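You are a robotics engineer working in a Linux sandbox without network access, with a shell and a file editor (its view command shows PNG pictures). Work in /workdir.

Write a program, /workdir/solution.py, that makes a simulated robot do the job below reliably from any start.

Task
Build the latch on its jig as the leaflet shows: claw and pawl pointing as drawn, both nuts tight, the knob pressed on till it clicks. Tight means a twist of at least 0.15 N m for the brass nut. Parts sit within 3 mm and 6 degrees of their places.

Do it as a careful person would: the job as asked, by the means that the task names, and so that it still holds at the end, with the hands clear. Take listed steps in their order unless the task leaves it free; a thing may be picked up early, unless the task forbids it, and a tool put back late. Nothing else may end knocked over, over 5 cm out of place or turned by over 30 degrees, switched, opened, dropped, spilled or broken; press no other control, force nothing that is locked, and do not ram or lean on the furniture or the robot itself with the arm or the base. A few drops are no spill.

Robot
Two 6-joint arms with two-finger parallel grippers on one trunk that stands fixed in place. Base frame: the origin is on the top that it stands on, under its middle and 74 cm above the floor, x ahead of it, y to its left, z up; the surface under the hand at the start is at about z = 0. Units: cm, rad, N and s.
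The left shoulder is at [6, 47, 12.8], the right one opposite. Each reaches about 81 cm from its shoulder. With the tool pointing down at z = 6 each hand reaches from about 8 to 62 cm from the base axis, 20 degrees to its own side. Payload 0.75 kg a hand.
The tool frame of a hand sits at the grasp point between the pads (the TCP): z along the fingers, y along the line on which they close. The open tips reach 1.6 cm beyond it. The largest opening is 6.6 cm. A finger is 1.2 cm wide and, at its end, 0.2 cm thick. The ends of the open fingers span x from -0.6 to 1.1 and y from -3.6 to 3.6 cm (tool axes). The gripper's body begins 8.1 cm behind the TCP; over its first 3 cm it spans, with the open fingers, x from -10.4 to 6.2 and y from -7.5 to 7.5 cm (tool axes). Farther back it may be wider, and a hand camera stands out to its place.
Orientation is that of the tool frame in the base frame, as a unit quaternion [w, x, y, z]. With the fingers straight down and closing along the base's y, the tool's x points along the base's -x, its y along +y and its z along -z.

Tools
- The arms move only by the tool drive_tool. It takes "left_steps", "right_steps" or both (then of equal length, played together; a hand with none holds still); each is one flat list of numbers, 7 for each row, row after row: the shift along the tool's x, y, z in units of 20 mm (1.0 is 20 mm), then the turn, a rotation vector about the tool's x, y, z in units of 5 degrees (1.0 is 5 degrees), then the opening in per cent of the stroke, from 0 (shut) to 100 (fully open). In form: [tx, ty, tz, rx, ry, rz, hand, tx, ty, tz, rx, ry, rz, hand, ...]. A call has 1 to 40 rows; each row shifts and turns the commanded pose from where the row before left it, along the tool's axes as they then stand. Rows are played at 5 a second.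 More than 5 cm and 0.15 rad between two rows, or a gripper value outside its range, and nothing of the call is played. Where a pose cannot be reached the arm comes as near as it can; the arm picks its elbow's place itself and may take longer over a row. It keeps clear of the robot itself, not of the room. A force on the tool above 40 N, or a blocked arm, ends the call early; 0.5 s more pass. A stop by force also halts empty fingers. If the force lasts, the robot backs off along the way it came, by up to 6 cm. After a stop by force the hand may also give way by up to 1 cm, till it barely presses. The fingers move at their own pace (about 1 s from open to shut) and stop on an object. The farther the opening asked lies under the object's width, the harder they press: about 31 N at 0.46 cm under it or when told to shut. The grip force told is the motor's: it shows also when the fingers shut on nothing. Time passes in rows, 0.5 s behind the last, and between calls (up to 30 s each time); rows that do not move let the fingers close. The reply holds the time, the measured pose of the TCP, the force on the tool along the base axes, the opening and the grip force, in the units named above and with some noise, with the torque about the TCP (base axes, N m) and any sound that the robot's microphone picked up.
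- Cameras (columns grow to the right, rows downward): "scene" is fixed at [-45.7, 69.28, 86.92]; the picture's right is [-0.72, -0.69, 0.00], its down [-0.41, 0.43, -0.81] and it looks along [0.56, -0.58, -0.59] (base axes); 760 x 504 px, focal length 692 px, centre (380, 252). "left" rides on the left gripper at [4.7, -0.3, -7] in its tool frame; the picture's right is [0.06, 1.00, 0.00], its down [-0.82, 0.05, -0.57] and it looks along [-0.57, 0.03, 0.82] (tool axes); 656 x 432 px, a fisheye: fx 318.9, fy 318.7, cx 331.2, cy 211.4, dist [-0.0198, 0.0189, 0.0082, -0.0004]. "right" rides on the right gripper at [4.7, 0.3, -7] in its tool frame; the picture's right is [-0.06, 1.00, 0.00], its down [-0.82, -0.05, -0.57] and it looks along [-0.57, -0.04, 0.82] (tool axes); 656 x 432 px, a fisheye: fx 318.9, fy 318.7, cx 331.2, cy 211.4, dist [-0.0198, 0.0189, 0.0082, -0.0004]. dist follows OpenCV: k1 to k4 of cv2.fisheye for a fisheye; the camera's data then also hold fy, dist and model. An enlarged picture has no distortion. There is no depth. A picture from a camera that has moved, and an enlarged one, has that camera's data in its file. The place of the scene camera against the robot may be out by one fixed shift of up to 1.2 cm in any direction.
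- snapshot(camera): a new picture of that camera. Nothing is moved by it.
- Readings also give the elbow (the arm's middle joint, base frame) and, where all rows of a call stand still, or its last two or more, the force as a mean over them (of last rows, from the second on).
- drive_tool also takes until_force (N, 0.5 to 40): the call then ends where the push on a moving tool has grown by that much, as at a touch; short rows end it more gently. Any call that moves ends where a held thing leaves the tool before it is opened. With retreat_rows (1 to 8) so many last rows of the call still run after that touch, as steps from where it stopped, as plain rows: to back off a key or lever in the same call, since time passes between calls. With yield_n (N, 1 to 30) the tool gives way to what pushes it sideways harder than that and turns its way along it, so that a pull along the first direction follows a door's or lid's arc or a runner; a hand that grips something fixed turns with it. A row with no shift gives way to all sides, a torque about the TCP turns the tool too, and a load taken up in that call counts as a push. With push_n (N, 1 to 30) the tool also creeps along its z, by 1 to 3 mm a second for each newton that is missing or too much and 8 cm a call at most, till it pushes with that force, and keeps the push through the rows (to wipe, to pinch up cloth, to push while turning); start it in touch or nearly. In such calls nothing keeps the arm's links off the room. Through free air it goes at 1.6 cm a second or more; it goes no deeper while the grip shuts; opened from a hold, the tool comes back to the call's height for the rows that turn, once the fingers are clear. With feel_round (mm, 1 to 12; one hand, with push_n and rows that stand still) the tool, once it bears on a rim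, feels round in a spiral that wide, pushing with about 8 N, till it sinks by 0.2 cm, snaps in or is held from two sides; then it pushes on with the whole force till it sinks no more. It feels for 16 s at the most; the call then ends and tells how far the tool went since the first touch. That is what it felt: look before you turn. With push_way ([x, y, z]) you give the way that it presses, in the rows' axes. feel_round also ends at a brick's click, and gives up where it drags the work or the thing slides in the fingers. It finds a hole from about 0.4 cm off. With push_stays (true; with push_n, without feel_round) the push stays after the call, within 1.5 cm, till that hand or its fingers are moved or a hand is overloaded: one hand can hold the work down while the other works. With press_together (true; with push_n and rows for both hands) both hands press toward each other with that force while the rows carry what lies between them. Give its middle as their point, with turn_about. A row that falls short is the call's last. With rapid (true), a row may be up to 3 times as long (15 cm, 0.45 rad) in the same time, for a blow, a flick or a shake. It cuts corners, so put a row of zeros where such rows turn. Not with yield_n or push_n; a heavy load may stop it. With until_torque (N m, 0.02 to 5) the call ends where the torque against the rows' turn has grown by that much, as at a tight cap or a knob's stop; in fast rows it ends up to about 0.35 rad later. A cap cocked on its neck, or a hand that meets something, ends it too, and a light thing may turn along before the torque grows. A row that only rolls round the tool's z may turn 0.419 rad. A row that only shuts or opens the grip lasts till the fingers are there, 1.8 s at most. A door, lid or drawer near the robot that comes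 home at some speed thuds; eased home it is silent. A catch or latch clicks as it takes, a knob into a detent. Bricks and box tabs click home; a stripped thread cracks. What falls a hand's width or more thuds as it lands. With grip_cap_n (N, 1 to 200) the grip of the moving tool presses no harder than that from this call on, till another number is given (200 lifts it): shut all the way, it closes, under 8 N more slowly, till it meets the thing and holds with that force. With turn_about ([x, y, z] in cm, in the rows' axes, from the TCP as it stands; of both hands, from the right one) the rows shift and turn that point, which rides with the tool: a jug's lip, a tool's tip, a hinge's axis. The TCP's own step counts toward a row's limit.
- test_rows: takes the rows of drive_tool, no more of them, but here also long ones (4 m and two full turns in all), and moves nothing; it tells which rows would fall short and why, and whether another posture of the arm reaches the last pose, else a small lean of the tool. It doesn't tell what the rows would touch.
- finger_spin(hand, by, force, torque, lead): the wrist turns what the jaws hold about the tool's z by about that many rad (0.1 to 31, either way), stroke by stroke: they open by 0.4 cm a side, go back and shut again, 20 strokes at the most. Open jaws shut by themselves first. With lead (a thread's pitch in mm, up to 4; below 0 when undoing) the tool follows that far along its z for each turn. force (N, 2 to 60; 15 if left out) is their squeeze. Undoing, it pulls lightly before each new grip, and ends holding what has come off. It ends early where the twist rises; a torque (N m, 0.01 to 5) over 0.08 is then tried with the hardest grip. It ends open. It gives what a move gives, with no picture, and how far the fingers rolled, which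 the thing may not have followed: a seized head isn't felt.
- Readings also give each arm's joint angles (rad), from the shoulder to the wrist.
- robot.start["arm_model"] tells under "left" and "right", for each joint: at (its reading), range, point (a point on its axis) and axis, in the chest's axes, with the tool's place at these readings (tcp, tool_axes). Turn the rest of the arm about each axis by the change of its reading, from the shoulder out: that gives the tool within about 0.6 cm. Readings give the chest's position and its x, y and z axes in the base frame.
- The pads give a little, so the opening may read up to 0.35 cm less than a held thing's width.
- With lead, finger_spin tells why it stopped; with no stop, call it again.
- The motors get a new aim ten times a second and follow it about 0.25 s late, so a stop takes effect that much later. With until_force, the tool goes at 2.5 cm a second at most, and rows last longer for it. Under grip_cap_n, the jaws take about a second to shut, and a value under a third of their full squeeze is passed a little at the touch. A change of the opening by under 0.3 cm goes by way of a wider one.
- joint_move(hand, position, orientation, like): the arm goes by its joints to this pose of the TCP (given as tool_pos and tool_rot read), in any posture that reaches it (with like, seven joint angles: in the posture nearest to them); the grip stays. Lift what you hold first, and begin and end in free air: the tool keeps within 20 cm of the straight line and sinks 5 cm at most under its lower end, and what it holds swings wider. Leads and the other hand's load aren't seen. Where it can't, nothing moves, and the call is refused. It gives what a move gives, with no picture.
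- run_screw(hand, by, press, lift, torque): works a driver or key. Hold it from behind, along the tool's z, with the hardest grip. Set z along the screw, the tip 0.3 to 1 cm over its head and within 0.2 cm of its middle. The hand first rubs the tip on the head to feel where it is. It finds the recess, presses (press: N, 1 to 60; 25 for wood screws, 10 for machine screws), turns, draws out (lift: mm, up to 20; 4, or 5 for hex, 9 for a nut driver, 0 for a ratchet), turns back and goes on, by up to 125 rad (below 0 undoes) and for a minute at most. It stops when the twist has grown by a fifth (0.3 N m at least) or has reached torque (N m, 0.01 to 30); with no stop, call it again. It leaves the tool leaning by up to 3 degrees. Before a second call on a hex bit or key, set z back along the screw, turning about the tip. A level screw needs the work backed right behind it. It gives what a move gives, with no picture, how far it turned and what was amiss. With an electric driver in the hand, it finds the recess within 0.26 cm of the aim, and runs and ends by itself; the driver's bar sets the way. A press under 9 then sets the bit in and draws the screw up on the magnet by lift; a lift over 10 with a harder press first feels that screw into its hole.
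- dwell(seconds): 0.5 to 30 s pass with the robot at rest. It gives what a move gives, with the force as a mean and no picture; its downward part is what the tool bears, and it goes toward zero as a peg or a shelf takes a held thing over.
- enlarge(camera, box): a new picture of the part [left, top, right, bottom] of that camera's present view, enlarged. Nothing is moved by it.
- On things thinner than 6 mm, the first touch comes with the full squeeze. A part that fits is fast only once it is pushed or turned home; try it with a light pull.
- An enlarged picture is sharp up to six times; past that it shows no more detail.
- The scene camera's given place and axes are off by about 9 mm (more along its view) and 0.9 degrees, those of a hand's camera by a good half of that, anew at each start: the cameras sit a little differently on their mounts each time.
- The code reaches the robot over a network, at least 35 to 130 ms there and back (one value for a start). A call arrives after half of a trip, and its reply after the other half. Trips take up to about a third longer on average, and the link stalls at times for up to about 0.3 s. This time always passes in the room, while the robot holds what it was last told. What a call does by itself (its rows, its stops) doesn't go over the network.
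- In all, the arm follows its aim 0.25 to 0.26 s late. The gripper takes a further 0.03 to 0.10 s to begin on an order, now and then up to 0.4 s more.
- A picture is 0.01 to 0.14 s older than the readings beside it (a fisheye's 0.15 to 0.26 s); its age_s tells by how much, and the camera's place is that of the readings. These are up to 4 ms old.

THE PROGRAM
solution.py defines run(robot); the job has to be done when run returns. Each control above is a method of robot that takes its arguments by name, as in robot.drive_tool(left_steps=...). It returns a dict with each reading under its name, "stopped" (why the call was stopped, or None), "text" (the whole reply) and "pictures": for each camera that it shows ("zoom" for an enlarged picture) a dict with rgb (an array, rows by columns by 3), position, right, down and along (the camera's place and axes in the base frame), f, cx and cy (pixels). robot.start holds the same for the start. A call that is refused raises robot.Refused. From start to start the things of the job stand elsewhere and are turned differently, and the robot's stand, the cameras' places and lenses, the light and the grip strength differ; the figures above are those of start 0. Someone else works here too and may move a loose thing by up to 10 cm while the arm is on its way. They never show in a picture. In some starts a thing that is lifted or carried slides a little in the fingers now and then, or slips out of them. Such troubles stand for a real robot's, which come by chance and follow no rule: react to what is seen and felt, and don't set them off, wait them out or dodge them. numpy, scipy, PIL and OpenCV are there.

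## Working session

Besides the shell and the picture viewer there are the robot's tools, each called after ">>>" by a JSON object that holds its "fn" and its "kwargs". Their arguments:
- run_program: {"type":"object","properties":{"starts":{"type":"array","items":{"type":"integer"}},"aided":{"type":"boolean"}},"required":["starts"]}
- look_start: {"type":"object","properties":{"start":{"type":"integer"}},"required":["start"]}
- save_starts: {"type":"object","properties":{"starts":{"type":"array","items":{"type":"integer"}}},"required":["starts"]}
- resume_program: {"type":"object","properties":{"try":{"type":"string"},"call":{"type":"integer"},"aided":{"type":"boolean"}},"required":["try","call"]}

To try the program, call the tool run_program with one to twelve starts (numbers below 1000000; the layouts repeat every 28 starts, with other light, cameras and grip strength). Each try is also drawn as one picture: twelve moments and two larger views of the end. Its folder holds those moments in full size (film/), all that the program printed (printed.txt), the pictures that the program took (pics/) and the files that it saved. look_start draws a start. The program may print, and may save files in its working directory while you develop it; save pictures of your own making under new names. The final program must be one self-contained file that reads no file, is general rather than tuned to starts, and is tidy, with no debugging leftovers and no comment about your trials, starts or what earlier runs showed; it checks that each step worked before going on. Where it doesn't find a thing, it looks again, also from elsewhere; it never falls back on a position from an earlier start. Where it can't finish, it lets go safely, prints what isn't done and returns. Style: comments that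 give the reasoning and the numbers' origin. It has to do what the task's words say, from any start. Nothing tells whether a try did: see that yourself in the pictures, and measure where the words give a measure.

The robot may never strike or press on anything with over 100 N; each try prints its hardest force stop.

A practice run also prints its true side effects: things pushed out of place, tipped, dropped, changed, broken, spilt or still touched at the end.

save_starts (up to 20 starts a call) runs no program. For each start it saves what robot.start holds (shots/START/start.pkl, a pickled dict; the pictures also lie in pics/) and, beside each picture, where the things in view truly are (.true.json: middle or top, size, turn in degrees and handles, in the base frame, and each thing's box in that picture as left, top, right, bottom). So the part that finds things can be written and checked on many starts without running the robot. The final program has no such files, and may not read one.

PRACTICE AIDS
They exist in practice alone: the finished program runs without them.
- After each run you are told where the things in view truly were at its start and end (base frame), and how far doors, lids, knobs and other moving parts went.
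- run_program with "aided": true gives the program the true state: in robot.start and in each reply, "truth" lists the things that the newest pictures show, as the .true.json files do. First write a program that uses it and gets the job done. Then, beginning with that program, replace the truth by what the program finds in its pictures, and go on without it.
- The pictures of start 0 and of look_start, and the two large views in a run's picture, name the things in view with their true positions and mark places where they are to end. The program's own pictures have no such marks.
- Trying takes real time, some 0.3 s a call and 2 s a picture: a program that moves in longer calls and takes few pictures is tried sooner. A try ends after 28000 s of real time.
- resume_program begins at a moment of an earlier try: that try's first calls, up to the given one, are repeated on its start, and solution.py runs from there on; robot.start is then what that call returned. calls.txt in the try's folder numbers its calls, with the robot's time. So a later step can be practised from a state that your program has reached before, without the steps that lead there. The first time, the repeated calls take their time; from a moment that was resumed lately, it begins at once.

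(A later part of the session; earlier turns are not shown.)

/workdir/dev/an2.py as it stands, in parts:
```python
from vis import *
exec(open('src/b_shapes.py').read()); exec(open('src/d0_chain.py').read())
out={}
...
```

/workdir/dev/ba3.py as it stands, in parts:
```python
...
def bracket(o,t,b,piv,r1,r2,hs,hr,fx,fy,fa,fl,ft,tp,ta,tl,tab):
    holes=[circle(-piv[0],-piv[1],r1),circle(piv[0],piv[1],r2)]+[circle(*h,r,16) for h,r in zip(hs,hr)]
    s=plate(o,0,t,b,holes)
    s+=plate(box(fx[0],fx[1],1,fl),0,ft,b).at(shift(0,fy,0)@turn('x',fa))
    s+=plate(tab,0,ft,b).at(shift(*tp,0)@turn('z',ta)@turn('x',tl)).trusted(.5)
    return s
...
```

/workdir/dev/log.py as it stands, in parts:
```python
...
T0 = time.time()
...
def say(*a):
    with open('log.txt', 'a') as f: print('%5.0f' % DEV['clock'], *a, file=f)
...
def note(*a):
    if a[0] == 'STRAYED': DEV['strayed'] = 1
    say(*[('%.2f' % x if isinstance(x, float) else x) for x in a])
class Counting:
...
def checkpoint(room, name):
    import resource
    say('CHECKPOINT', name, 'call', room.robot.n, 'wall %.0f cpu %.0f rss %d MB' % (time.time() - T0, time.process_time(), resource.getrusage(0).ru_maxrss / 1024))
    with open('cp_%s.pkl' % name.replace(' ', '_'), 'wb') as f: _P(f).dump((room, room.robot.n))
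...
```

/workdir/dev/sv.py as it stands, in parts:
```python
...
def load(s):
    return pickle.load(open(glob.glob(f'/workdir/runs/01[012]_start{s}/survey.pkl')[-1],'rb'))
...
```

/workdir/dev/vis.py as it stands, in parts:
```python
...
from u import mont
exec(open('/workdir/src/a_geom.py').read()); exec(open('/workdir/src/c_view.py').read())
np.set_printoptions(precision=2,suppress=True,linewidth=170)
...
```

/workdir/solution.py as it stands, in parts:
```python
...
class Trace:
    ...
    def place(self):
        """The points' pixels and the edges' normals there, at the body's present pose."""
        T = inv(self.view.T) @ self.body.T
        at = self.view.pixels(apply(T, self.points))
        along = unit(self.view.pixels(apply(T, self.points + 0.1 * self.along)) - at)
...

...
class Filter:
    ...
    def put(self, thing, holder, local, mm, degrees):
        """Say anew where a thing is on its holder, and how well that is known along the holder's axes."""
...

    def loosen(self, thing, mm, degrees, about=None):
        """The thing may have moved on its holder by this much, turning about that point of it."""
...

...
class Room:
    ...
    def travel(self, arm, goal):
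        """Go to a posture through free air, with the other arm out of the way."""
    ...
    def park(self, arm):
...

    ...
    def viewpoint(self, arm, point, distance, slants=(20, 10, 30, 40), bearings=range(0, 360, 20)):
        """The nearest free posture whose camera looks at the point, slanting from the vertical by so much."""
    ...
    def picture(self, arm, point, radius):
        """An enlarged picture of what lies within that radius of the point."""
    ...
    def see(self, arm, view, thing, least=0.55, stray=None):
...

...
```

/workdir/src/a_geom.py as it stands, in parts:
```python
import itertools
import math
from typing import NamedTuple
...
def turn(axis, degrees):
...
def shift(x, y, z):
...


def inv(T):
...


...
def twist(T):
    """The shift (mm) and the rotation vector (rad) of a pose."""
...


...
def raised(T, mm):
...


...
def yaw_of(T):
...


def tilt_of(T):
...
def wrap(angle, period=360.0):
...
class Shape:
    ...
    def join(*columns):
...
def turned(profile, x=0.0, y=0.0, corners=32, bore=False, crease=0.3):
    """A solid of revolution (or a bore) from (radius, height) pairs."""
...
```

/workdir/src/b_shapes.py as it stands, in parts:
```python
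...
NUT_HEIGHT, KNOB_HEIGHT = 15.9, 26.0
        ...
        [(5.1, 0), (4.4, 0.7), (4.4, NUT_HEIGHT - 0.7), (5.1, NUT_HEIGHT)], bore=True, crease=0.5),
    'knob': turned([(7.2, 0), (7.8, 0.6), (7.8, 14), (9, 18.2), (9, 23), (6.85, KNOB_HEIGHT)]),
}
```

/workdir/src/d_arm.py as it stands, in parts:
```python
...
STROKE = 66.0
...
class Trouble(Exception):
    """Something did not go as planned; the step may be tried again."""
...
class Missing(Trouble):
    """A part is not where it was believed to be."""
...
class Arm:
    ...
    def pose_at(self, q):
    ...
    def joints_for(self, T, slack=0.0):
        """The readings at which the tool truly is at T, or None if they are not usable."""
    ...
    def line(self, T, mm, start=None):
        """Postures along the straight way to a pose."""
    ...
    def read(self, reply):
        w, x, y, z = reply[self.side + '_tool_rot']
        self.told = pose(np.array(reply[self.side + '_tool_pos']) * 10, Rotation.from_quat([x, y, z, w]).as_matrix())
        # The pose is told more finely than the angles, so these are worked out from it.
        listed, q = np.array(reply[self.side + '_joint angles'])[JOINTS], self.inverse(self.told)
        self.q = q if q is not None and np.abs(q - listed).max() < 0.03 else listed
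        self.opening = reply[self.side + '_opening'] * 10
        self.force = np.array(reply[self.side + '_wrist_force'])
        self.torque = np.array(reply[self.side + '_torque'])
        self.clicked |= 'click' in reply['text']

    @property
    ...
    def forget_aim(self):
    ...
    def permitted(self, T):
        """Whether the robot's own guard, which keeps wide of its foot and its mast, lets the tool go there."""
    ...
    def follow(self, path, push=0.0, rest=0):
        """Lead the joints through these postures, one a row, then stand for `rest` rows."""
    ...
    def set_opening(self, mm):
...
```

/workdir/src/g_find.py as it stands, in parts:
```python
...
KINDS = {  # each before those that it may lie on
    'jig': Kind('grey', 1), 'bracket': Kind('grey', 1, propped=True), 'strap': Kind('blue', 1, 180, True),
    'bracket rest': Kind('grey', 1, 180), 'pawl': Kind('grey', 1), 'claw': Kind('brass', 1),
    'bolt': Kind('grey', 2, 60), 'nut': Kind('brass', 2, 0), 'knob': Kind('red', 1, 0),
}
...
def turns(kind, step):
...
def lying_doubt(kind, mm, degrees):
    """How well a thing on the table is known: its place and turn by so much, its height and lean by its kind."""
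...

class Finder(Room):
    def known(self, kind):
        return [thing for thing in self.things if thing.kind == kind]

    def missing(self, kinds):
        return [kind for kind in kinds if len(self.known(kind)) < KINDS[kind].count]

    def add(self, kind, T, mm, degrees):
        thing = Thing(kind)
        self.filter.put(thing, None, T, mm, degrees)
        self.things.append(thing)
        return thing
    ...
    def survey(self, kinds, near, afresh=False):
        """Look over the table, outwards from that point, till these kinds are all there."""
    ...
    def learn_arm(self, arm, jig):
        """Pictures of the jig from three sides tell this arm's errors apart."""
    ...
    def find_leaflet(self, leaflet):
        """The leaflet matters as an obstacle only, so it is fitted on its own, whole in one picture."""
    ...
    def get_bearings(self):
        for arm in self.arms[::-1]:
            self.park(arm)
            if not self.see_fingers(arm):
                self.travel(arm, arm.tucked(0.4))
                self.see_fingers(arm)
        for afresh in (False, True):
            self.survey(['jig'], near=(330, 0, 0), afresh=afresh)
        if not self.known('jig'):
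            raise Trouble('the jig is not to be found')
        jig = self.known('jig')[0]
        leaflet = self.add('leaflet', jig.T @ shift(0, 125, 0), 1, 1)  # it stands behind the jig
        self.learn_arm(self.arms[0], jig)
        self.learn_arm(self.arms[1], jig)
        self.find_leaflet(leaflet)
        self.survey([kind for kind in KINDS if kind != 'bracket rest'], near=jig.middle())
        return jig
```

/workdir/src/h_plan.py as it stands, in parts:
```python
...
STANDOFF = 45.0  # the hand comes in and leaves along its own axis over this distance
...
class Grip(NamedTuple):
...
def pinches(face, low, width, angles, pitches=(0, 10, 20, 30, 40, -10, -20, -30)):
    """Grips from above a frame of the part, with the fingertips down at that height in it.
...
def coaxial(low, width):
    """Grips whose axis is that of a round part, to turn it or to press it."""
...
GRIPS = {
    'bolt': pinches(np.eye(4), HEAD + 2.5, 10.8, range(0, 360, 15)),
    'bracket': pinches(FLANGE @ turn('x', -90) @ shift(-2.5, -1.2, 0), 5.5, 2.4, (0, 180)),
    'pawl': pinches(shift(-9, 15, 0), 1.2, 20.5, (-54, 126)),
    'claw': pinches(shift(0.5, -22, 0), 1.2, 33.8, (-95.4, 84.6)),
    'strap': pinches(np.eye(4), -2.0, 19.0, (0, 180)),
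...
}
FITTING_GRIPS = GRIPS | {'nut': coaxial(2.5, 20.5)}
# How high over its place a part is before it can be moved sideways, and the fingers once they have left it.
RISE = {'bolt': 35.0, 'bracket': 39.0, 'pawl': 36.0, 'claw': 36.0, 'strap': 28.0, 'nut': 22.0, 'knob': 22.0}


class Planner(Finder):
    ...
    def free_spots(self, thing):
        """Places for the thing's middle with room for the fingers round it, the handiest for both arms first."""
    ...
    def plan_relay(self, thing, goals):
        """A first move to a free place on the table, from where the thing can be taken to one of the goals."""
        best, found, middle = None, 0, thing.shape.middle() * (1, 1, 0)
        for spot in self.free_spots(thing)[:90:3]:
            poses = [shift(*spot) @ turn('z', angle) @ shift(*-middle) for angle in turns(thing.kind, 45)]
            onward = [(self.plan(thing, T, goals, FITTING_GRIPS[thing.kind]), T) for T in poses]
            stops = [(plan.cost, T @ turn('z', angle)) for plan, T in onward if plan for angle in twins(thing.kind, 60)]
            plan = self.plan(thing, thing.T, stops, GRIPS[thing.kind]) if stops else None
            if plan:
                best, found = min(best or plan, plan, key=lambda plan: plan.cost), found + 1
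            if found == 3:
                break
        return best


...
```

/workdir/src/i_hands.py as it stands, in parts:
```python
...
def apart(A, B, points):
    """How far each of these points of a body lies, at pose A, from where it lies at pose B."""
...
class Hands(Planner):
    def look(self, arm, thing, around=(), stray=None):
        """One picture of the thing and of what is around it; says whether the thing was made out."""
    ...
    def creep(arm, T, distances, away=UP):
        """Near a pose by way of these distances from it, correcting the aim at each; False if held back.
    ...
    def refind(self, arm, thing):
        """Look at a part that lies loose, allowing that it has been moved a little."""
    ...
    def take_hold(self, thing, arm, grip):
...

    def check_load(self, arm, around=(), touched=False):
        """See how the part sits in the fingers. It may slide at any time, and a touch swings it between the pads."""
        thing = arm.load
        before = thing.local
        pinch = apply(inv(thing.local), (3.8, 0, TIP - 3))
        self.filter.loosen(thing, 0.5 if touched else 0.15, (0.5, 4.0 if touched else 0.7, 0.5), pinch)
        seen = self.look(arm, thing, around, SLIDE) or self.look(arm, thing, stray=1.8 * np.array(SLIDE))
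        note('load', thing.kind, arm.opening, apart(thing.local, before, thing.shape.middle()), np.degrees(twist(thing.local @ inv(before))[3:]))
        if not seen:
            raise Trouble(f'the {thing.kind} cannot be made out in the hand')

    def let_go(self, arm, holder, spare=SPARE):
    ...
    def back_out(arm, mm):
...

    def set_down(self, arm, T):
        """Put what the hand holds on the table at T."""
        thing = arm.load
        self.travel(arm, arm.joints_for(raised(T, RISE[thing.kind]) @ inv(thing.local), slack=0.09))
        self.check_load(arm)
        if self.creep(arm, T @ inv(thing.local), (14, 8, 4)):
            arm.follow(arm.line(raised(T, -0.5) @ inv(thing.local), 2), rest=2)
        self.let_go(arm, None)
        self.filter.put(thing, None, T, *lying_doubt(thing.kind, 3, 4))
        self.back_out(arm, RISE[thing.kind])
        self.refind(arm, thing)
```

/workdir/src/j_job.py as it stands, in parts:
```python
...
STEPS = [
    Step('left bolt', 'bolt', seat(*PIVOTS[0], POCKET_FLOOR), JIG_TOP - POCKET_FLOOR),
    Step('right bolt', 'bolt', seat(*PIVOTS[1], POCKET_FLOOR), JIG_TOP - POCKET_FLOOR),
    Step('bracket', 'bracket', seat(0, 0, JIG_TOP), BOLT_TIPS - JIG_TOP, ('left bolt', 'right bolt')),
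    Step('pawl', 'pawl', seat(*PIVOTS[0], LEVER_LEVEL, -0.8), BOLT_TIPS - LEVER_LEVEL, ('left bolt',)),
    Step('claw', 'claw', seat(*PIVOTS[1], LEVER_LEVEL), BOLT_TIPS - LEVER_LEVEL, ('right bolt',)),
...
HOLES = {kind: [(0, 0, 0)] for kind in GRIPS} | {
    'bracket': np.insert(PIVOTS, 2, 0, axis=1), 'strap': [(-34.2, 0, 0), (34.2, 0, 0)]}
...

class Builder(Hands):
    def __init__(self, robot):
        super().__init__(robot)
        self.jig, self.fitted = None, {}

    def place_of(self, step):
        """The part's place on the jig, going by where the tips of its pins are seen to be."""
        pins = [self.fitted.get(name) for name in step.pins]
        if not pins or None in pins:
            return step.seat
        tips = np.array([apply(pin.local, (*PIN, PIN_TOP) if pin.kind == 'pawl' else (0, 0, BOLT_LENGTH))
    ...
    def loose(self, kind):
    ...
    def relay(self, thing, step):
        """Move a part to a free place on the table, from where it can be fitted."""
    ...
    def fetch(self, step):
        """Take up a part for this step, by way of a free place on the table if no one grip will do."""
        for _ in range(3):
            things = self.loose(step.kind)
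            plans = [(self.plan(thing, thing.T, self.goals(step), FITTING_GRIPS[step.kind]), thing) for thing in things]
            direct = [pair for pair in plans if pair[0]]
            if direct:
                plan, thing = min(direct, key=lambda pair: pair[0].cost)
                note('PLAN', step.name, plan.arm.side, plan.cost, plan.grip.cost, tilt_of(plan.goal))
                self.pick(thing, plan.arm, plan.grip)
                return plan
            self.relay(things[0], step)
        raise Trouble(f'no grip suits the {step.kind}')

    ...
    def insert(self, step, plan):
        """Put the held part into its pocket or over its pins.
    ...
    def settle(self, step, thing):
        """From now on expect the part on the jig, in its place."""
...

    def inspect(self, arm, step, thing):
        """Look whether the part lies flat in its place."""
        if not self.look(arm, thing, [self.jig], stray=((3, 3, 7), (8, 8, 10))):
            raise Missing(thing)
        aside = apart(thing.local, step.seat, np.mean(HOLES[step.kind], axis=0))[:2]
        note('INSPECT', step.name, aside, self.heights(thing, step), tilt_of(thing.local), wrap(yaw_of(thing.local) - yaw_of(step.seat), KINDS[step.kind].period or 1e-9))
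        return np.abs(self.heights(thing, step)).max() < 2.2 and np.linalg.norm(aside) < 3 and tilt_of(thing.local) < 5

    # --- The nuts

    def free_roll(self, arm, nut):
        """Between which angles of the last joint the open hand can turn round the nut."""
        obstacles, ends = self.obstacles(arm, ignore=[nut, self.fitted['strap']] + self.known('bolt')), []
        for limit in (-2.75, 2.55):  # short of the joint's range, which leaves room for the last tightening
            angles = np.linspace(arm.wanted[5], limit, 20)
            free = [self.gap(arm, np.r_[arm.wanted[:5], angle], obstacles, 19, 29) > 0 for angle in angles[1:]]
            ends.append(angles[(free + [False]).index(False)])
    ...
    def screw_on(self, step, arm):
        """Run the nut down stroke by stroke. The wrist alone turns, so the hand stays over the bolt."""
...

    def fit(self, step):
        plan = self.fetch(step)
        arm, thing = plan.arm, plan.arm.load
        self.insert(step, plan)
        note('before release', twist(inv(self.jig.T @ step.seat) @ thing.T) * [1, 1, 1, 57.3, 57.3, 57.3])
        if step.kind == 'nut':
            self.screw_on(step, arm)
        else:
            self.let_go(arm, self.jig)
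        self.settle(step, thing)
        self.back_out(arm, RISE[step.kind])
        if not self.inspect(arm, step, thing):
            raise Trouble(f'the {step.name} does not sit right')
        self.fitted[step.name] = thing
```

```bash
cd /workdir; python3 - <<'E'
def sub(path, old, new):
    s=open(path).read(); assert s.count(old)==1,(path,old,s.count(old)); open(path,'w').write(s.replace(old,new))
sub('src/a_geom.py','import itertools\n','import contextlib\nimport itertools\n')
sub('src/b_shapes.py',"turned([(7.2, 0), (7.8, 0.6), (7.8, 14), (9, 18.2), (9, 23), (6.85, KNOB_HEIGHT)])","turned([(7.35, 0), (7.95, 0.6), (7.95, 14), (9.17, 18.2), (9.17, 23), (7, KNOB_HEIGHT)])")
sub('src/d_arm.py',"        self.clicked |= 'click' in reply['text']\n","        self.clicked |= 'snap' in reply['text'] or 'click' in reply['text']\n")
p='src/g_find.py'
sub(p,"""        jig = self.known('jig')[0]
        leaflet = self.add('leaflet', jig.T @ shift(0, 125, 0), 1, 1)  # it stands behind the jig
        self.learn_arm(self.arms[0], jig)
        self.learn_arm(self.arms[1], jig)
        self.find_leaflet(leaflet)
        self.survey([kind for kind in KINDS if kind != 'bracket rest'], near=jig.middle())
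        return jig
""","""        self.jig = self.known('jig')[0]
        if not self.known('leaflet'):
            self.add('leaflet', self.jig.T @ shift(0, 125, 0), 1, 1)  # it stands behind the jig
        for arm in self.arms:
            self.learn_arm(arm, self.jig)
        self.find_leaflet(self.known('leaflet')[0])
        self.find_parts(self.jig.middle())

    def find_parts(self, near):
        for afresh in (False, True):
            self.survey([kind for kind in KINDS if kind != 'bracket rest'], near, afresh)

    def look_again(self, thing, stray):
        \"\"\"Look for a thing near its place from other sides; says whether it is there.\"\"\"
        middle = thing.middle()
        for arm, slants in itertools.product(self.arms[::1 if middle[1] > 0 else -1], ((10, 20), (35, 45, 25))):
            posture = self.viewpoint(arm, middle, 200, slants)
            if posture is not None:
                self.travel(arm, posture)
                view = self.picture(arm, middle, 90)
                self.see(arm, view, self.jig)
                if self.see(arm, view, thing, least=0.65, stray=stray):
                    return True
        return False
""")
sub(p,"class Finder(Room):\n","class Finder(Room):\n    jig = None\n\n")
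p='src/h_plan.py'
sub(p,"""FITTING_GRIPS = GRIPS | {'nut': coaxial(2.5, 20.5)}
""","""FITTING_GRIPS = GRIPS | {'nut': coaxial(2.5, 20.5)}
# These would not fit in on the jig, but they may free a lever that lies awkwardly.
GRIPS['pawl'] = GRIPS['pawl'] + pinches(shift(15, 1, 0), 1.2, 18.0, (0, 180))
GRIPS['claw'] = GRIPS['claw'] + pinches(shift(2, -3.6, 0), 1.2, 23.7, (0, 180))
""")
p='src/i_hands.py'
s=open(p).read()
s=s[:s.index("    def set_down")]+'''    def set_down(self, arm, T):
        """Put what the hand holds on the table at T. It goes down till it touches, wherever it sits in the fingers."""
        thing = arm.load
        self.travel(arm, arm.joints_for(raised(T, 35) @ inv(thing.local), slack=0.09))
        heights = (14, 8, 4) if self.sees_load(arm) else range(28, 0, -4)
        if self.creep(arm, T @ inv(thing.local), heights):
            arm.follow(arm.line(raised(T, -0.5) @ inv(thing.local), 2), rest=2)
        self.let_go(arm, None)
        self.filter.put(thing, None, T, *lying_doubt(thing.kind, 3, 4))
        self.back_out(arm, RISE[thing.kind])
        self.refind(arm, thing)

    def put_away(self, arm):
        """Set down what the hand holds, on the handiest free place that this grip can reach."""
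        thing, obstacles = arm.load, self.obstacles(arm, parked=True)
        grip = Grip(inv(thing.local), arm.opening, 0.0)
        for spot in self.free_spots(thing):
            effort, T = min(((self.effort(arm, T, grip, obstacles, STANDOFF), T) for T in lying_at(thing, spot, 360)),
                            key=lambda pair: pair[0])
            if effort < 3 and arm.permitted(T @ grip.T):
                return self.set_down(arm, T)
        raise Trouble(f'there is no place for the {thing.kind}')
'''
s=s.replace('''    def check_load(self, arm, around=(), touched=False):
        """See how''','''    def sees_load(self, arm, around=(), touched=False):
        """See how''').replace('''        if not seen:
            raise Trouble(f'the {thing.kind} cannot be made out in the hand')
''','''        return seen

    def check_load(self, arm, around=(), touched=False):
        if not self.sees_load(arm, around, touched):
            raise Trouble(f'the {arm.load.kind} cannot be made out in the hand')
''')
open(p,'w').write(s)
p='src/h_plan.py'
sub(p,"""        best, found, middle = None, 0, thing.shape.middle() * (1, 1, 0)
        for spot in self.free_spots(thing)[:90:3]:
            poses = [shift(*spot) @ turn('z', angle) @ shift(*-middle) for angle in turns(thing.kind, 45)]
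            onward =""","""        best, found = None, 0
        for spot in self.free_spots(thing)[:90:3]:
            poses = lying_at(thing, spot, KINDS[thing.kind].period or 45)
            onward =""")
open(p,'a').write('''

def lying_at(thing, spot, up_to):
    """Poses of the thing with its middle over that spot, turned in steps of 45 degrees."""
    middle = thing.shape.middle() * (1, 1, 0)
    return [shift(*spot) @ turn('z', angle) @ shift(*-middle) for angle in np.arange(0, up_to, 45)]
''')
p='src/j_job.py'
s=open(p).read()
s=s.replace("        self.jig, self.fitted = None, {}\n","        self.fitted = {}\n")
s=s[:s.index("    def fit(self, step):")]+'''    # --- The knob

    def press_on(self, arm):
        """Press harder by stages till the knob clicks, staying well under the arm's limit of 40 N."""
        for push in (2, 5, 8, 11):
            if arm.clicked or arm.force[2] > 26:
                break
            arm.follow([arm.wanted], push=push, rest=2)
            note('push', push, arm.force, arm.clicked)
        arm.follow([arm.wanted], rest=1)

    # --- Step by step

    def on_its_pin(self, step):
        """The loose part, if any, that is already on the way down to this step's place."""
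        for thing in self.loose(step.kind):
            aside = apart(inv(self.jig.T) @ thing.T, step.seat, np.mean(HOLES[step.kind], axis=0))
            if np.linalg.norm(aside[:2]) < 4 and -4 < aside[2] < step.entry - 2:
                return thing
        return None

    def fit(self, step):
        thing = self.on_its_pin(step)
        if thing and step.kind in ('nut', 'knob'):
            # It may be fast already, and lifting it would lift the latch: go on from where it is.
            plan = self.plan(thing, thing.T, [(0.0, thing.T)], FASTENING_GRIPS[step.kind])
            if not plan:
                raise Trouble(f'no grip is free for the {step.name}')
            plan.arm.clicked = False
            self.take_hold(thing, plan.arm, plan.grip)
        else:
            plan = self.fetch(step)
            plan.arm.clicked = False
            self.insert(step, plan)
        arm, thing = plan.arm, plan.arm.load
        note('before release', twist(inv(self.jig.T @ step.seat) @ thing.T) * [1, 1, 1, 57.3, 57.3, 57.3])
        if step.kind == 'knob':
            self.press_on(arm)
        if step.kind == 'nut':
            self.screw_on(step, arm)
        else:
            self.let_go(arm, self.jig)
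        self.settle(step, thing)
        self.back_out(arm, RISE[step.kind])
        if not (self.look(arm, thing, [self.jig], ASKEW) or self.look_again(thing, ASKEW)):
            raise Missing(thing)
        if not self.sits_right(step, thing):
            raise Trouble(f'the {step.name} does not sit right')
        self.fitted[step.name] = thing

    def straighten(self, step):
        """Turn a lever about its bolt till it points as drawn, within half of the 6 degrees allowed."""
        lever = self.fitted[step.name]
        for _ in range(3):
            error = wrap(yaw_of(lever.local) - yaw_of(step.seat))
            if abs(error) < 3:
                return
            note('STRAIGHTEN', step.name, error)
            handle = self.fitted.get('knob', lever) if step.kind == 'pawl' else lever
            swing = lever.T @ turn('z', -error) @ inv(lever.T)
            plan = self.plan(handle, handle.T, [(0.0, swing @ handle.T)], FITTING_GRIPS[handle.kind])
            if not plan:
                break
            self.take_hold(handle, plan.arm, plan.grip)
            plan.arm.follow(plan.arm.line(swing @ plan.arm.pose_at(plan.arm.wanted), 1), rest=2)
            self.let_go(plan.arm, self.jig)
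            self.back_out(plan.arm, RISE[handle.kind])
            self.settle(step, lever)
            self.filter.loosen(lever, 0.1, (0, 0, abs(error)), about=(0, 0, 0))
            self.look_again(lever, ASKEW)
        if abs(wrap(yaw_of(lever.local) - yaw_of(step.seat))) > 5:
            raise Trouble(f'the {step.name} does not point as drawn')

    def clear_the_way(self):
        """Move the parts that the bracket's flange would put out of reach, while it is not on yet."""
        for step in STEPS[3:]:
            for thing in self.loose(step.kind):
                if np.linalg.norm(thing.middle() - self.jig.middle()) > 200:
                    continue
                (bracket,) = self.known('bracket')
                lying, bracket.local = bracket.local, self.jig.T @ STEPS[2].seat
                free = self.plan(thing, thing.T, [(0.0, thing.T)], GRIPS[step.kind])
                bracket.local = lying
                if not free:
                    self.relay(thing, step)

    def check(self):
        """A last look over the whole latch; the levers are free to turn, so they may have been nudged."""
        for step in STEPS:
            if step.kind in ('pawl', 'claw'):
                self.filter.loosen(self.fitted[step.name], 0.3, (0.3, 0.3, 3), about=(0, 0, 0))
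                if not self.look_again(self.fitted[step.name], ASKEW):
                    raise Trouble(f'the {step.name} cannot be made out')
                self.straighten(step)
        wrong = [step.name for step in STEPS if not self.sits_right(step, self.fitted[step.name])]
        if wrong:
            raise Trouble(f'out of place: {", ".join(wrong)}')

    def recover(self, trouble):
        """Get the hands clear and empty and all parts found again, so that a step can begin anew."""
        note('RECOVER', repr(trouble))
        lost = trouble.thing if isinstance(trouble, Missing) else None
        if lost in self.things and lost not in self.fitted.values():
            self.last_seen = lost.middle()
            self.things.remove(lost)
        for arm in self.arms:
            if arm.load and arm.load not in self.things:
                arm.load = None
            elif arm.load and arm.load in self.fastened():
                self.let_go(arm, self.jig)
            if arm.T[2, 3] < 100:
                arm.forget_aim()
                arm.follow(arm.line(raised(arm.T, 40) if arm.load else arm.T @ shift(0, 0, -40), 5), rest=2)
            if arm.load:
                self.put_away(arm)
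            if arm.opening < 10:
                arm.set_opening(STROKE)
        if self.jig:
            self.find_parts(self.last_seen)

    def fastened(self):
        """The parts that must not be lifted."""
        return [*self.fitted.values()] + [self.on_its_pin(step) for step in STEPS if step.kind in ('nut', 'knob')]

    def persist(self, action, *arguments):
        trouble = None
        for _ in range(8):
            try:
                if trouble:
                    self.recover(trouble)
                return action(*arguments)
            except Trouble as new:
                trouble = new
        raise trouble

    def build(self):
        self.persist(self.get_bearings)
        checkpoint(self, 'bearings')
        with contextlib.suppress(Trouble):  # what cannot be moved now may yet be reached later
            self.persist(self.clear_the_way)
        for step in STEPS:
            self.persist(self.fit, step)
            if step.kind in ('pawl', 'claw'):
                self.persist(self.straighten, step)
            checkpoint(self, step.name)
        self.persist(self.check)

    def withdraw(self):
        for arm in self.arms:
            arm.set_opening(max(arm.opening, 20))
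            self.park(arm)


def run(robot):
    builder = Builder(robot)
    try:
        builder.build()
    except Trouble as trouble:
        left = [step.name for step in STEPS if step.name not in builder.fitted]
        print(f'Not done: {trouble}. Not fitted: {", ".join(left) or "nothing"}.')
        with contextlib.suppress(Trouble):
            builder.recover(trouble)
    with contextlib.suppress(Trouble):
        builder.withdraw()
'''
a=s.index("    def inspect(self"); b=s.index("    # --- The nuts")
s=s[:a]+'''    def sits_right(self, step, thing):
        aside = apart(thing.local, step.seat, np.mean(HOLES[step.kind], axis=0))[:2]
        note('INSPECT', step.name, aside, self.heights(thing, step), tilt_of(thing.local), wrap(yaw_of(thing.local) - yaw_of(step.seat), KINDS[step.kind].period or 1e-9))
        return np.abs(self.heights(thing, step)).max() < 2.5 and np.linalg.norm(aside) < 4 and tilt_of(thing.local) < 5

'''+s[b:]
s=s.replace("        self.fitted = {}\n","        self.fitted, self.last_seen = {}, np.array([300.0, 0, 0])\n")
s=s.replace("""

class Builder(Hands):""","""ASKEW = (3, 3, 7), (8, 8, 10)  # how a part may lie that has not gone home (mm and degrees)
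FASTENING_GRIPS = {'nut': coaxial(8, 20.5), 'knob': GRIPS['knob']}


class Builder(Hands):""")
s=s.replace("""            things = self.loose(step.kind)
            plans""","""            things = self.loose(step.kind)
            if not things:
                raise Trouble(f'the {step.name} is not to be found')
            # One that lies on the jig is in the way, so it comes first.
            things = [thing for thing in things if thing.holder is self.jig] or things
            plans""")
open(p,'w').write(s)
E
cat > dev/full.py <<'E'
_run = run
def run(robot):
    import traceback
    try: _run(Counting(robot))
    except Exception as e:
        say(traceback.format_exc()); print(repr(e))
    say('END wall %.0f cpu %.0f' % (time.time() - T0, time.process_time()))
E
./mk.sh dev/log.py dev/full.py; python3 -m pyflakes solution.py 2>&1 | head
```

```text
2081 solution.py
python3.13: No module named pyflakes
```

>>> {"fn": "run_program", "kwargs": {"starts": [0,1,2,4,5,6,7,8,9,10,14,20], "aided": true}}

```text
start 0: the program ran to its end; ended at 3850 s after 1716 calls; force stops 0; side effects: none; picture: runs/021_start0/film.png
truly, at the start (base frame, cm): latch bracket middle [25.8, 19.0, 1.1], turned 108.0 degrees; pivot bolt middle [5.5, -15.6, 1.8], turned -75.0 degrees; pivot bolt middle [22.3, -0.7, 1.8], turned -101.0 degrees; forked claw middle [45.8, -20.4, 0.4], turned 140.0 degrees; latch pawl middle [55.2, -42.1, 1.0], turned 31.0 degrees; cover strap middle [39.3, -32.3, 1.4], turned -122.0 degrees; brass nut middle [30.5, -19.6, 0.8], turned -53.0 degrees; brass nut middle [11.7, -6.0, 0.8], turned 22.0 degrees; release knob middle [30.5, 6.9, 1.3], turned 43.0 degrees; bracket rest middle [38.0, 20.0, 0.6], turned -90.0 degrees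; strap rest middle [39.3, -32.3, 0.6], turned -122.0 degrees; leaflet middle [61.7, -8.9, 13.3], turned -90.0 degrees
truly, at the end (base frame, cm): latch bracket middle [38.4, -7.0, 4.1], turned -89.0 degrees; pivot bolt middle [38.3, -10.7, 4.0], turned -150.0 degrees; pivot bolt middle [37.6, -3.9, 4.0], turned 26.0 degrees; forked claw middle [36.5, -10.6, 3.7], turned -89.0 degrees; latch pawl middle [38.9, -4.9, 4.3], turned -90.0 degrees; cover strap middle [37.9, -7.3, 4.3], turned 96.0 degrees; brass nut middle [37.6, -3.9, 5.3], turned -42.0 degrees; brass nut middle [12.6, 0.0, 0.8], turned 15.0 degrees; release knob middle [30.5, 6.9, 1.3], turned 43.0 degrees; strap rest middle [39.3, -32.3, 0.6], turned -122.0 degrees; bracket rest middle [38.0, 20.0, 0.6], turned -90.0 degrees
Not done: the right arm fell short. Not fitted: left nut, right nut, knob.

start 1: the program ran to its end; ended at 3122 s after 1480 calls; force stops 0; side effects: none; picture: runs/021_start1/film.png
truly, at the start (base frame, cm): latch bracket middle [30.5, 33.9, 1.1], turned -171.0 degrees; pivot bolt middle [41.3, -15.9, 1.8], turned 2.0 degrees; pivot bolt middle [18.9, 1.9, 1.8], turned 74.0 degrees; forked claw middle [45.7, -23.6, 0.4], turned 145.0 degrees; latch pawl middle [29.2, -14.5, 1.0], turned 56.0 degrees; cover strap middle [36.4, -25.1, 1.4], turned -102.0 degrees; brass nut middle [27.7, 11.3, 0.8], turned -60.0 degrees; brass nut middle [20.4, -36.7, 0.8], turned -14.0 degrees; release knob middle [49.2, -30.1, 1.3], turned 106.0 degrees; bracket rest middle [35.0, 25.1, 0.6], turned -64.0 degrees; strap rest middle [36.4, -25.1, 0.6], turned -102.0 degrees; leaflet middle [61.0, -4.9, 13.3], turned -91.0 degrees
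truly, at the end (base frame, cm): latch bracket middle [38.5, -2.0, 4.1], turned -91.0 degrees; pivot bolt middle [38.3, -5.7, 4.0], turned 90.0 degrees; pivot bolt middle [37.6, 1.1, 4.0], turned -30.0 degrees; forked claw middle [36.6, -5.5, 3.7], turned -93.0 degrees; latch pawl middle [38.9, 0.1, 4.3], turned -89.0 degrees; cover strap middle [38.0, -2.3, 4.3], turned -84.0 degrees; brass nut middle [37.6, 1.1, 6.0], turned 32.0 degrees; brass nut middle [12.4, -0.1, 0.8], turned 165.0 degrees; release knob middle [49.2, -30.1, 1.3], turned 106.0 degrees; bracket rest middle [35.0, 25.1, 0.6], turned -64.0 degrees; strap rest middle [36.4, -25.2, 0.6], turned -102.0 degrees
Not done: the left nut does not go in. Not fitted: left nut, right nut, knob.

start 2: the program ran to its end; ended at 1074 s after 606 calls; force stops 0; side effects: none; picture: runs/021_start2/film.png
truly, at the start (base frame, cm): latch bracket middle [36.8, 29.7, 1.7], turned -7.0 degrees; pivot bolt middle [20.4, 12.3, 1.8], turned -38.0 degrees; pivot bolt middle [15.1, 15.8, 1.8], turned 108.0 degrees; forked claw middle [25.1, 4.3, 0.4], turned -99.0 degrees; latch pawl middle [29.8, -16.9, 1.0], turned -9.0 degrees; cover strap middle [44.4, -23.2, 1.4], turned -91.0 degrees; brass nut middle [44.9, -4.3, 0.8], turned 179.0 degrees; brass nut middle [37.0, -5.8, 0.8], turned 167.0 degrees; release knob middle [38.3, -11.8, 1.3], turned -146.0 degrees; bracket rest middle [35.2, 21.2, 0.6], turned -73.0 degrees; strap rest middle [44.4, -23.2, 0.6], turned -91.0 degrees; leaflet middle [59.6, 6.8, 13.3], turned -90.0 degrees
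truly, at the end (base frame, cm): latch bracket middle [38.4, 8.1, 4.1], turned -90.0 degrees; pivot bolt middle [38.3, 4.3, 4.0], turned -90.0 degrees; pivot bolt middle [37.6, 11.1, 4.0], turned 31.0 degrees; forked claw middle [36.5, 4.5, 3.7], turned -91.0 degrees; latch pawl middle [38.9, 10.1, 4.3], turned -90.0 degrees; cover strap middle [37.9, 7.7, 4.3], turned 95.0 degrees; brass nut middle [44.9, -4.3, 0.8], turned 179.0 degrees; brass nut middle [28.5, 8.5, 1.0], turned -15.0 degrees; release knob middle [38.3, -11.8, 1.3], turned -146.0 degrees; bracket rest middle [35.2, 21.2, 0.6], turned -74.0 degrees; strap rest middle [44.4, -23.2, 0.6], turned -91.0 degrees
Not done: the nut is lost from sight. Not fitted: left nut, right nut, knob.

start 4: the program ran to its end; ended at 501 s after 373 calls; force stops 0; side effects: none; picture: runs/021_start4/film.png
truly, at the start (base frame, cm): latch bracket middle [35.3, 29.9, 2.3], turned 170.0 degrees; pivot bolt middle [35.7, -13.7, 1.8], turned -112.0 degrees; pivot bolt middle [36.8, 14.4, 1.8], turned 59.0 degrees; forked claw middle [47.7, -32.6, 0.4], turned 172.0 degrees; latch pawl middle [36.1, -41.4, 1.0], turned 138.0 degrees; cover strap middle [32.3, -30.8, 1.4], turned -67.0 degrees; brass nut middle [10.1, 9.7, 0.8], turned -78.0 degrees; brass nut middle [45.3, -17.6, 0.8], turned 67.0 degrees; release knob middle [43.5, 8.7, 1.3], turned 101.0 degrees; bracket rest middle [32.5, 30.1, 0.6], turned -108.0 degrees; strap rest middle [32.3, -30.8, 0.6], turned -67.0 degrees; leaflet middle [62.4, -2.0, 13.3], turned -90.0 degrees
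truly, at the end (base frame, cm): latch bracket middle [35.3, 29.9, 2.3], turned 170.0 degrees; pivot bolt middle [37.6, 1.1, 4.0], turned -88.0 degrees; pivot bolt middle [37.3, -6.2, 3.5], turned 96.0 degrees; forked claw middle [47.7, -32.6, 0.4], turned 172.0 degrees; latch pawl middle [36.1, -41.4, 1.0], turned 138.0 degrees; cover strap middle [32.3, -30.8, 1.4], turned -67.0 degrees; brass nut middle [10.1, 9.7, 0.8], turned -78.0 degrees; brass nut middle [45.3, -17.6, 0.8], turned 67.0 degrees; release knob middle [43.5, 8.7, 1.3], turned 101.0 degrees; bracket rest middle [32.5, 30.1, 0.6], turned -108.0 degrees; strap rest middle [32.3, -30.8, 0.6], turned -67.0 degrees
Not done: the left hand cannot reach along its way. Not fitted: right bolt, bracket, pawl, claw, strap, left nut, right nut, knob.

start 5: the program ran to its end; ended at 2815 s after 1354 calls; force stops 0; side effects: none; picture: runs/021_start5/film.png
truly, at the start (base frame, cm): latch bracket middle [28.5, 0.5, 1.6], turned -33.0 degrees; pivot bolt middle [20.5, 22.7, 1.8], turned 49.0 degrees; pivot bolt middle [39.0, 20.2, 1.8], turned -95.0 degrees; forked claw middle [23.4, -19.5, 0.4], turned -131.0 degrees; latch pawl middle [34.9, -30.4, 1.0], turned 42.0 degrees; cover strap middle [44.8, -18.9, 1.4], turned -113.0 degrees; brass nut middle [41.1, 15.2, 0.8], turned -69.0 degrees; brass nut middle [42.0, -8.7, 0.8], turned -142.0 degrees; release knob middle [26.7, 21.9, 1.3], turned -32.0 degrees; bracket rest middle [38.0, 30.0, 0.6], turned -90.0 degrees; leaflet middle [61.5, 4.3, 13.3], turned -93.0 degrees; strap rest middle [44.8, -18.9, 0.6], turned -113.0 degrees
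truly, at the end (base frame, cm): latch bracket middle [38.4, 3.1, 4.1], turned -90.0 degrees; pivot bolt middle [37.6, 6.1, 4.0], turned -30.0 degrees; pivot bolt middle [38.3, -0.7, 4.0], turned -30.0 degrees; forked claw middle [36.5, -0.5, 3.7], turned -89.0 degrees; latch pawl middle [38.9, 5.2, 4.3], turned -86.0 degrees; cover strap middle [37.9, 2.7, 4.3], turned -84.0 degrees; brass nut middle [41.4, 3.0, 4.3], turned 174.0 degrees; brass nut middle [28.9, 13.9, 1.0], turned 156.0 degrees; release knob middle [26.7, 21.9, 1.3], turned -32.0 degrees; bracket rest middle [38.0, 30.0, 0.6], turned -90.0 degrees; strap rest middle [44.8, -18.9, 0.6], turned -113.0 degrees
Not done: the nut is lost from sight. Not fitted: left nut, right nut, knob.

start 6: the program ran to its end; ended at 1022 s after 655 calls; force stops 0; side effects: none; picture: runs/021_start6/film.png
truly, at the start (base frame, cm): latch bracket middle [19.9, 9.2, 1.8], turned -116.0 degrees; pivot bolt middle [10.2, -4.2, 1.8], turned -18.0 degrees; pivot bolt middle [32.2, -6.9, 1.8], turned -62.0 degrees; forked claw middle [20.0, -49.7, 0.4], turned -22.0 degrees; latch pawl middle [24.2, -21.1, 1.0], turned -175.0 degrees; cover strap middle [22.9, -37.7, 1.4], turned -92.0 degrees; brass nut middle [5.3, -17.5, 0.8], turned 114.0 degrees; brass nut middle [30.9, -0.4, 0.8], turned 172.0 degrees; release knob middle [8.4, -13.2, 1.3], turned 112.0 degrees; strap rest middle [22.9, -37.7, 0.6], turned -92.0 degrees; leaflet middle [47.4, -7.0, 13.3], turned -90.0 degrees; bracket rest middle [16.5, 15.2, 0.6], turned -60.0 degrees
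truly, at the end (base frame, cm): latch bracket middle [23.4, -6.9, 4.1], turned -89.0 degrees; pivot bolt middle [22.6, -3.9, 4.0], turned -32.0 degrees; pivot bolt middle [23.3, -10.7, 4.0], turned -155.0 degrees; forked claw middle [21.6, -10.5, 3.7], turned -90.0 degrees; latch pawl middle [23.9, -4.9, 4.3], turned -90.0 degrees; cover strap middle [22.9, -7.3, 4.3], turned -84.0 degrees; brass nut middle [22.6, -3.9, 5.3], turned 109.0 degrees; brass nut middle [23.3, -10.7, 5.3], turned -160.0 degrees; release knob middle [25.4, -2.1, 5.4], turned -156.0 degrees; strap rest middle [22.9, -37.7, 0.6], turned -92.0 degrees; bracket rest middle [16.4, 15.2, 0.6], turned -60.0 degrees; leaflet middle [47.4, -7.0, 13.3], turned -90.0 degrees

start 7: the program ran to its end; ended at 1153 s after 699 calls; force stops 0; side effects: none; picture: runs/021_start7/film.png
truly, at the start (base frame, cm): latch bracket middle [21.3, 10.9, 1.1], turned -50.0 degrees; pivot bolt middle [34.8, 3.8, 1.8], turned 23.0 degrees; pivot bolt middle [46.3, -10.6, 1.8], turned -155.0 degrees; forked claw middle [28.8, -29.4, 0.4], turned -172.0 degrees; latch pawl middle [44.5, -44.4, 1.0], turned -70.0 degrees; cover strap middle [40.3, -22.4, 1.4], turned -99.0 degrees; brass nut middle [42.1, 4.8, 0.8], turned -164.0 degrees; brass nut middle [19.3, -16.5, 0.8], turned 171.0 degrees; release knob middle [45.9, -22.3, 1.3], turned -175.0 degrees; bracket rest middle [30.9, 17.7, 0.6], turned -91.0 degrees; strap rest middle [40.3, -22.4, 0.6], turned -99.0 degrees; leaflet middle [61.1, -7.4, 13.3], turned -86.0 degrees
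truly, at the end (base frame, cm): latch bracket middle [38.4, -7.0, 4.1], turned -89.0 degrees; pivot bolt middle [37.6, -3.9, 4.0], turned 86.0 degrees; pivot bolt middle [38.3, -10.7, 4.0], turned -93.0 degrees; forked claw middle [36.6, -10.6, 3.7], turned -90.0 degrees; latch pawl middle [38.9, -4.9, 4.3], turned -90.0 degrees; cover strap middle [37.9, -7.3, 4.3], turned -84.0 degrees; brass nut middle [38.3, -10.7, 5.3], turned 59.0 degrees; brass nut middle [37.6, -3.9, 5.3], turned 142.0 degrees; release knob middle [40.4, -2.1, 5.4], turned -100.0 degrees; strap rest middle [40.2, -22.5, 0.6], turned -99.0 degrees; bracket rest middle [30.9, 17.7, 0.6], turned -91.0 degrees

start 8: the program ran to its end; ended at 924 s after 507 calls; force stops 0; side effects: none; picture: runs/021_start8/film.png
truly, at the start (base frame, cm): latch bracket middle [22.9, 27.6, 1.6], turned -105.0 degrees; pivot bolt middle [29.9, 12.2, 1.8], turned -69.0 degrees; pivot bolt middle [20.7, 1.8, 1.8], turned 160.0 degrees; forked claw middle [25.9, -20.2, 0.4], turned 89.0 degrees; latch pawl middle [38.6, -44.7, 1.0], turned 130.0 degrees; cover strap middle [40.8, -26.5, 1.4], turned -125.0 degrees; brass nut middle [25.0, -37.7, 0.8], turned -98.0 degrees; brass nut middle [24.3, -29.2, 0.8], turned 20.0 degrees; release knob middle [37.1, 5.8, 1.3], turned -100.0 degrees; leaflet middle [53.1, 3.7, 13.3], turned -93.0 degrees; strap rest middle [40.8, -26.5, 0.6], turned -125.0 degrees; bracket rest middle [32.3, 27.6, 0.6], turned -54.0 degrees
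truly, at the end (base frame, cm): latch bracket middle [33.4, -7.0, 4.1], turned -89.0 degrees; pivot bolt middle [33.3, -10.7, 4.0], turned -95.0 degrees; pivot bolt middle [32.6, -3.9, 4.0], turned -34.0 degrees; forked claw middle [31.5, -10.6, 3.7], turned -89.0 degrees; latch pawl middle [33.9, -4.9, 4.3], turned -89.0 degrees; cover strap middle [33.0, -7.3, 4.3], turned -84.0 degrees; brass nut middle [32.6, -3.9, 5.3], turned -19.0 degrees; brass nut middle [33.3, -10.7, 5.3], turned -106.0 degrees; release knob middle [35.4, -2.1, 5.4], turned -115.0 degrees; bracket rest middle [32.3, 27.6, 0.6], turned -54.0 degrees; strap rest middle [40.7, -26.6, 0.6], turned -125.0 degrees

start 9: the program ran to its end; ended at 1502 s after 890 calls; force stops 0; side effects: none; picture: runs/021_start9/film.png
truly, at the start (base frame, cm): latch bracket middle [18.9, 23.2, 2.3], turned -91.0 degrees; pivot bolt middle [29.7, 20.2, 1.8], turned -67.0 degrees; pivot bolt middle [9.8, 4.8, 1.8], turned -102.0 degrees; forked claw middle [37.3, 11.2, 0.4], turned 45.0 degrees; latch pawl middle [15.5, -11.5, 1.0], turned 173.0 degrees; cover strap middle [29.7, -15.4, 1.4], turned -99.0 degrees; brass nut middle [17.6, 7.2, 0.8], turned -131.0 degrees; brass nut middle [15.8, -27.1, 0.8], turned -159.0 degrees; release knob middle [13.7, -1.3, 1.3], turned 115.0 degrees; leaflet middle [52.5, 4.7, 13.3], turned -90.0 degrees; strap rest middle [29.7, -15.4, 0.6], turned -99.0 degrees; bracket rest middle [14.8, 24.2, 0.6], turned -65.0 degrees
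truly, at the end (base frame, cm): latch bracket middle [28.5, 3.1, 4.1], turned -91.0 degrees; pivot bolt middle [27.6, 6.1, 4.0], turned -150.0 degrees; pivot bolt middle [28.3, -0.7, 4.0], turned 31.0 degrees; forked claw middle [26.6, -0.5, 3.7], turned -90.0 degrees; latch pawl middle [29.0, 5.1, 4.3], turned -88.0 degrees; cover strap middle [28.0, 2.7, 4.3], turned 96.0 degrees; brass nut middle [31.5, 3.0, 4.3], turned 89.0 degrees; brass nut middle [15.8, -27.1, 0.8], turned -159.0 degrees; release knob middle [13.7, -1.3, 1.3], turned 115.0 degrees; bracket rest middle [14.6, 24.2, 0.6], turned -65.0 degrees; strap rest middle [29.7, -15.4, 0.6], turned -99.0 degrees
Not done: the nut is lost from sight. Not fitted: left nut, right nut, knob.

start 10: the program ran to its end; ended at 1045 s after 646 calls; force stops 0; side effects: none; picture: runs/021_start10/film.png
truly, at the start (base frame, cm): latch bracket middle [26.9, 12.3, 2.0], turned 149.0 degrees; pivot bolt middle [11.4, -0.9, 1.8], turned -14.0 degrees; pivot bolt middle [41.4, -0.7, 1.8], turned -99.0 degrees; forked claw middle [20.2, -2.2, 0.4], turned 99.0 degrees; latch pawl middle [32.4, -22.2, 1.0], turned 22.0 degrees; cover strap middle [39.5, -36.6, 1.4], turned -72.0 degrees; brass nut middle [23.9, -17.7, 0.8], turned -100.0 degrees; brass nut middle [18.7, -12.3, 0.8], turned -25.0 degrees; release knob middle [26.3, -31.5, 1.3], turned 131.0 degrees; bracket rest middle [23.4, 17.7, 0.6], turned -99.0 degrees; strap rest middle [39.5, -36.6, 0.6], turned -72.0 degrees; leaflet middle [54.9, -15.3, 13.3], turned -87.0 degrees
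truly, at the end (base frame, cm): latch bracket middle [33.5, -6.9, 4.1], turned -90.0 degrees; pivot bolt middle [32.6, -3.9, 4.0], turned 86.0 degrees; pivot bolt middle [33.3, -10.7, 4.0], turned -35.0 degrees; forked claw middle [31.5, -10.5, 3.7], turned -90.0 degrees; latch pawl middle [33.9, -4.9, 4.3], turned -89.0 degrees; cover strap middle [32.9, -7.3, 4.3], turned 96.0 degrees; brass nut middle [33.3, -10.7, 5.3], turned 88.0 degrees; brass nut middle [32.6, -3.9, 5.3], turned 66.0 degrees; release knob middle [35.4, -2.0, 5.5], turned 86.0 degrees; strap rest middle [39.5, -36.7, 0.6], turned -72.0 degrees; bracket rest middle [23.5, 17.8, 0.6], turned -98.0 degrees; leaflet middle [54.9, -15.3, 13.3], turned -87.0 degrees

start 14: the program ran to its end; ended at 1578 s after 835 calls; force stops 0; side effects: none; picture: runs/021_start14/film.png
truly, at the start (base frame, cm): latch bracket middle [18.7, 7.9, 1.5], turned -147.0 degrees; pivot bolt middle [41.6, 8.1, 1.8], turned 70.0 degrees; pivot bolt middle [30.0, 17.5, 1.8], turned -167.0 degrees; forked claw middle [20.4, 3.2, 0.4], turned 73.0 degrees; latch pawl middle [19.7, -32.2, 1.0], turned 141.0 degrees; cover strap middle [32.0, -12.4, 1.4], turned -70.0 degrees; brass nut middle [39.6, -14.7, 0.8], turned -90.0 degrees; brass nut middle [41.9, -35.3, 0.8], turned 131.0 degrees; release knob middle [7.3, -4.9, 1.3], turned -95.0 degrees; strap rest middle [32.0, -12.4, 0.6], turned -70.0 degrees; bracket rest middle [33.0, 30.0, 0.6], turned -90.0 degrees; leaflet middle [57.4, 3.0, 13.3], turned -90.0 degrees
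truly, at the end (base frame, cm): latch bracket middle [33.4, 3.1, 4.1], turned -90.0 degrees; pivot bolt middle [33.3, -0.7, 4.0], turned 30.0 degrees; pivot bolt middle [32.6, 6.1, 4.0], turned -30.0 degrees; forked claw middle [31.5, -0.5, 3.7], turned -89.0 degrees; latch pawl middle [34.0, 5.2, 4.3], turned -86.0 degrees; cover strap middle [32.9, 2.7, 4.3], turned -84.0 degrees; brass nut middle [25.2, 13.0, 1.0], turned -52.0 degrees; brass nut middle [41.9, -35.3, 0.8], turned 131.0 degrees; release knob middle [7.3, -4.9, 1.3], turned -95.0 degrees; bracket rest middle [33.0, 30.0, 0.6], turned -90.0 degrees; strap rest middle [31.9, -12.5, 0.6], turned -70.0 degrees
Not done: the left nut does not get tight. Not fitted: left nut, right nut, knob.

start 20: the program ran to its end; ended at 370 s after 191 calls; force stops 9, the hardest at 56 N; side effects: none; picture: runs/021_start20/film.png
truly, at the start (base frame, cm): latch bracket middle [16.9, -1.6, 1.8], turned -23.0 degrees; pivot bolt middle [28.9, -24.8, 1.8], turned 164.0 degrees; pivot bolt middle [34.7, 1.9, 1.8], turned -73.0 degrees; forked claw middle [36.3, -13.2, 0.4], turned 132.0 degrees; latch pawl middle [46.7, -42.1, 1.0], turned -134.0 degrees; cover strap middle [33.8, -32.2, 1.4], turned -95.0 degrees; brass nut middle [17.6, -31.8, 0.8], turned 31.0 degrees; brass nut middle [17.1, -17.8, 0.8], turned -101.0 degrees; release knob middle [5.5, -15.4, 1.3], turned 89.0 degrees; strap rest middle [33.8, -32.2, 0.6], turned -95.0 degrees; leaflet middle [51.2, -11.6, 13.3], turned -89.0 degrees
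truly, at the end (base frame, cm): latch bracket middle [28.4, -11.9, 4.1], turned -89.0 degrees; pivot bolt middle [27.6, -8.9, 4.0], turned 29.0 degrees; pivot bolt middle [28.3, -15.7, 4.0], turned -90.0 degrees; forked claw middle [18.2, 12.1, 0.4], turned 135.0 degrees; latch pawl middle [46.7, -42.1, 1.0], turned -134.0 degrees; cover strap middle [33.8, -32.2, 1.4], turned -95.0 degrees; brass nut middle [17.6, -31.8, 0.8], turned 31.0 degrees; brass nut middle [17.1, -17.8, 0.8], turned -101.0 degrees; release knob middle [5.5, -15.4, 1.3], turned 89.0 degrees; strap rest middle [33.8, -32.2, 0.6], turned -95.0 degrees; leaflet middle [51.2, -11.6, 13.3], turned -89.0 degrees
Not done: stopped in row 4 (right hand): the force on the tool passed its limit at 42 N (the readings are from after the stop); the commanded pose is now the measured one. Not fitted: pawl, claw, strap, left nut, right nut, knob.
```

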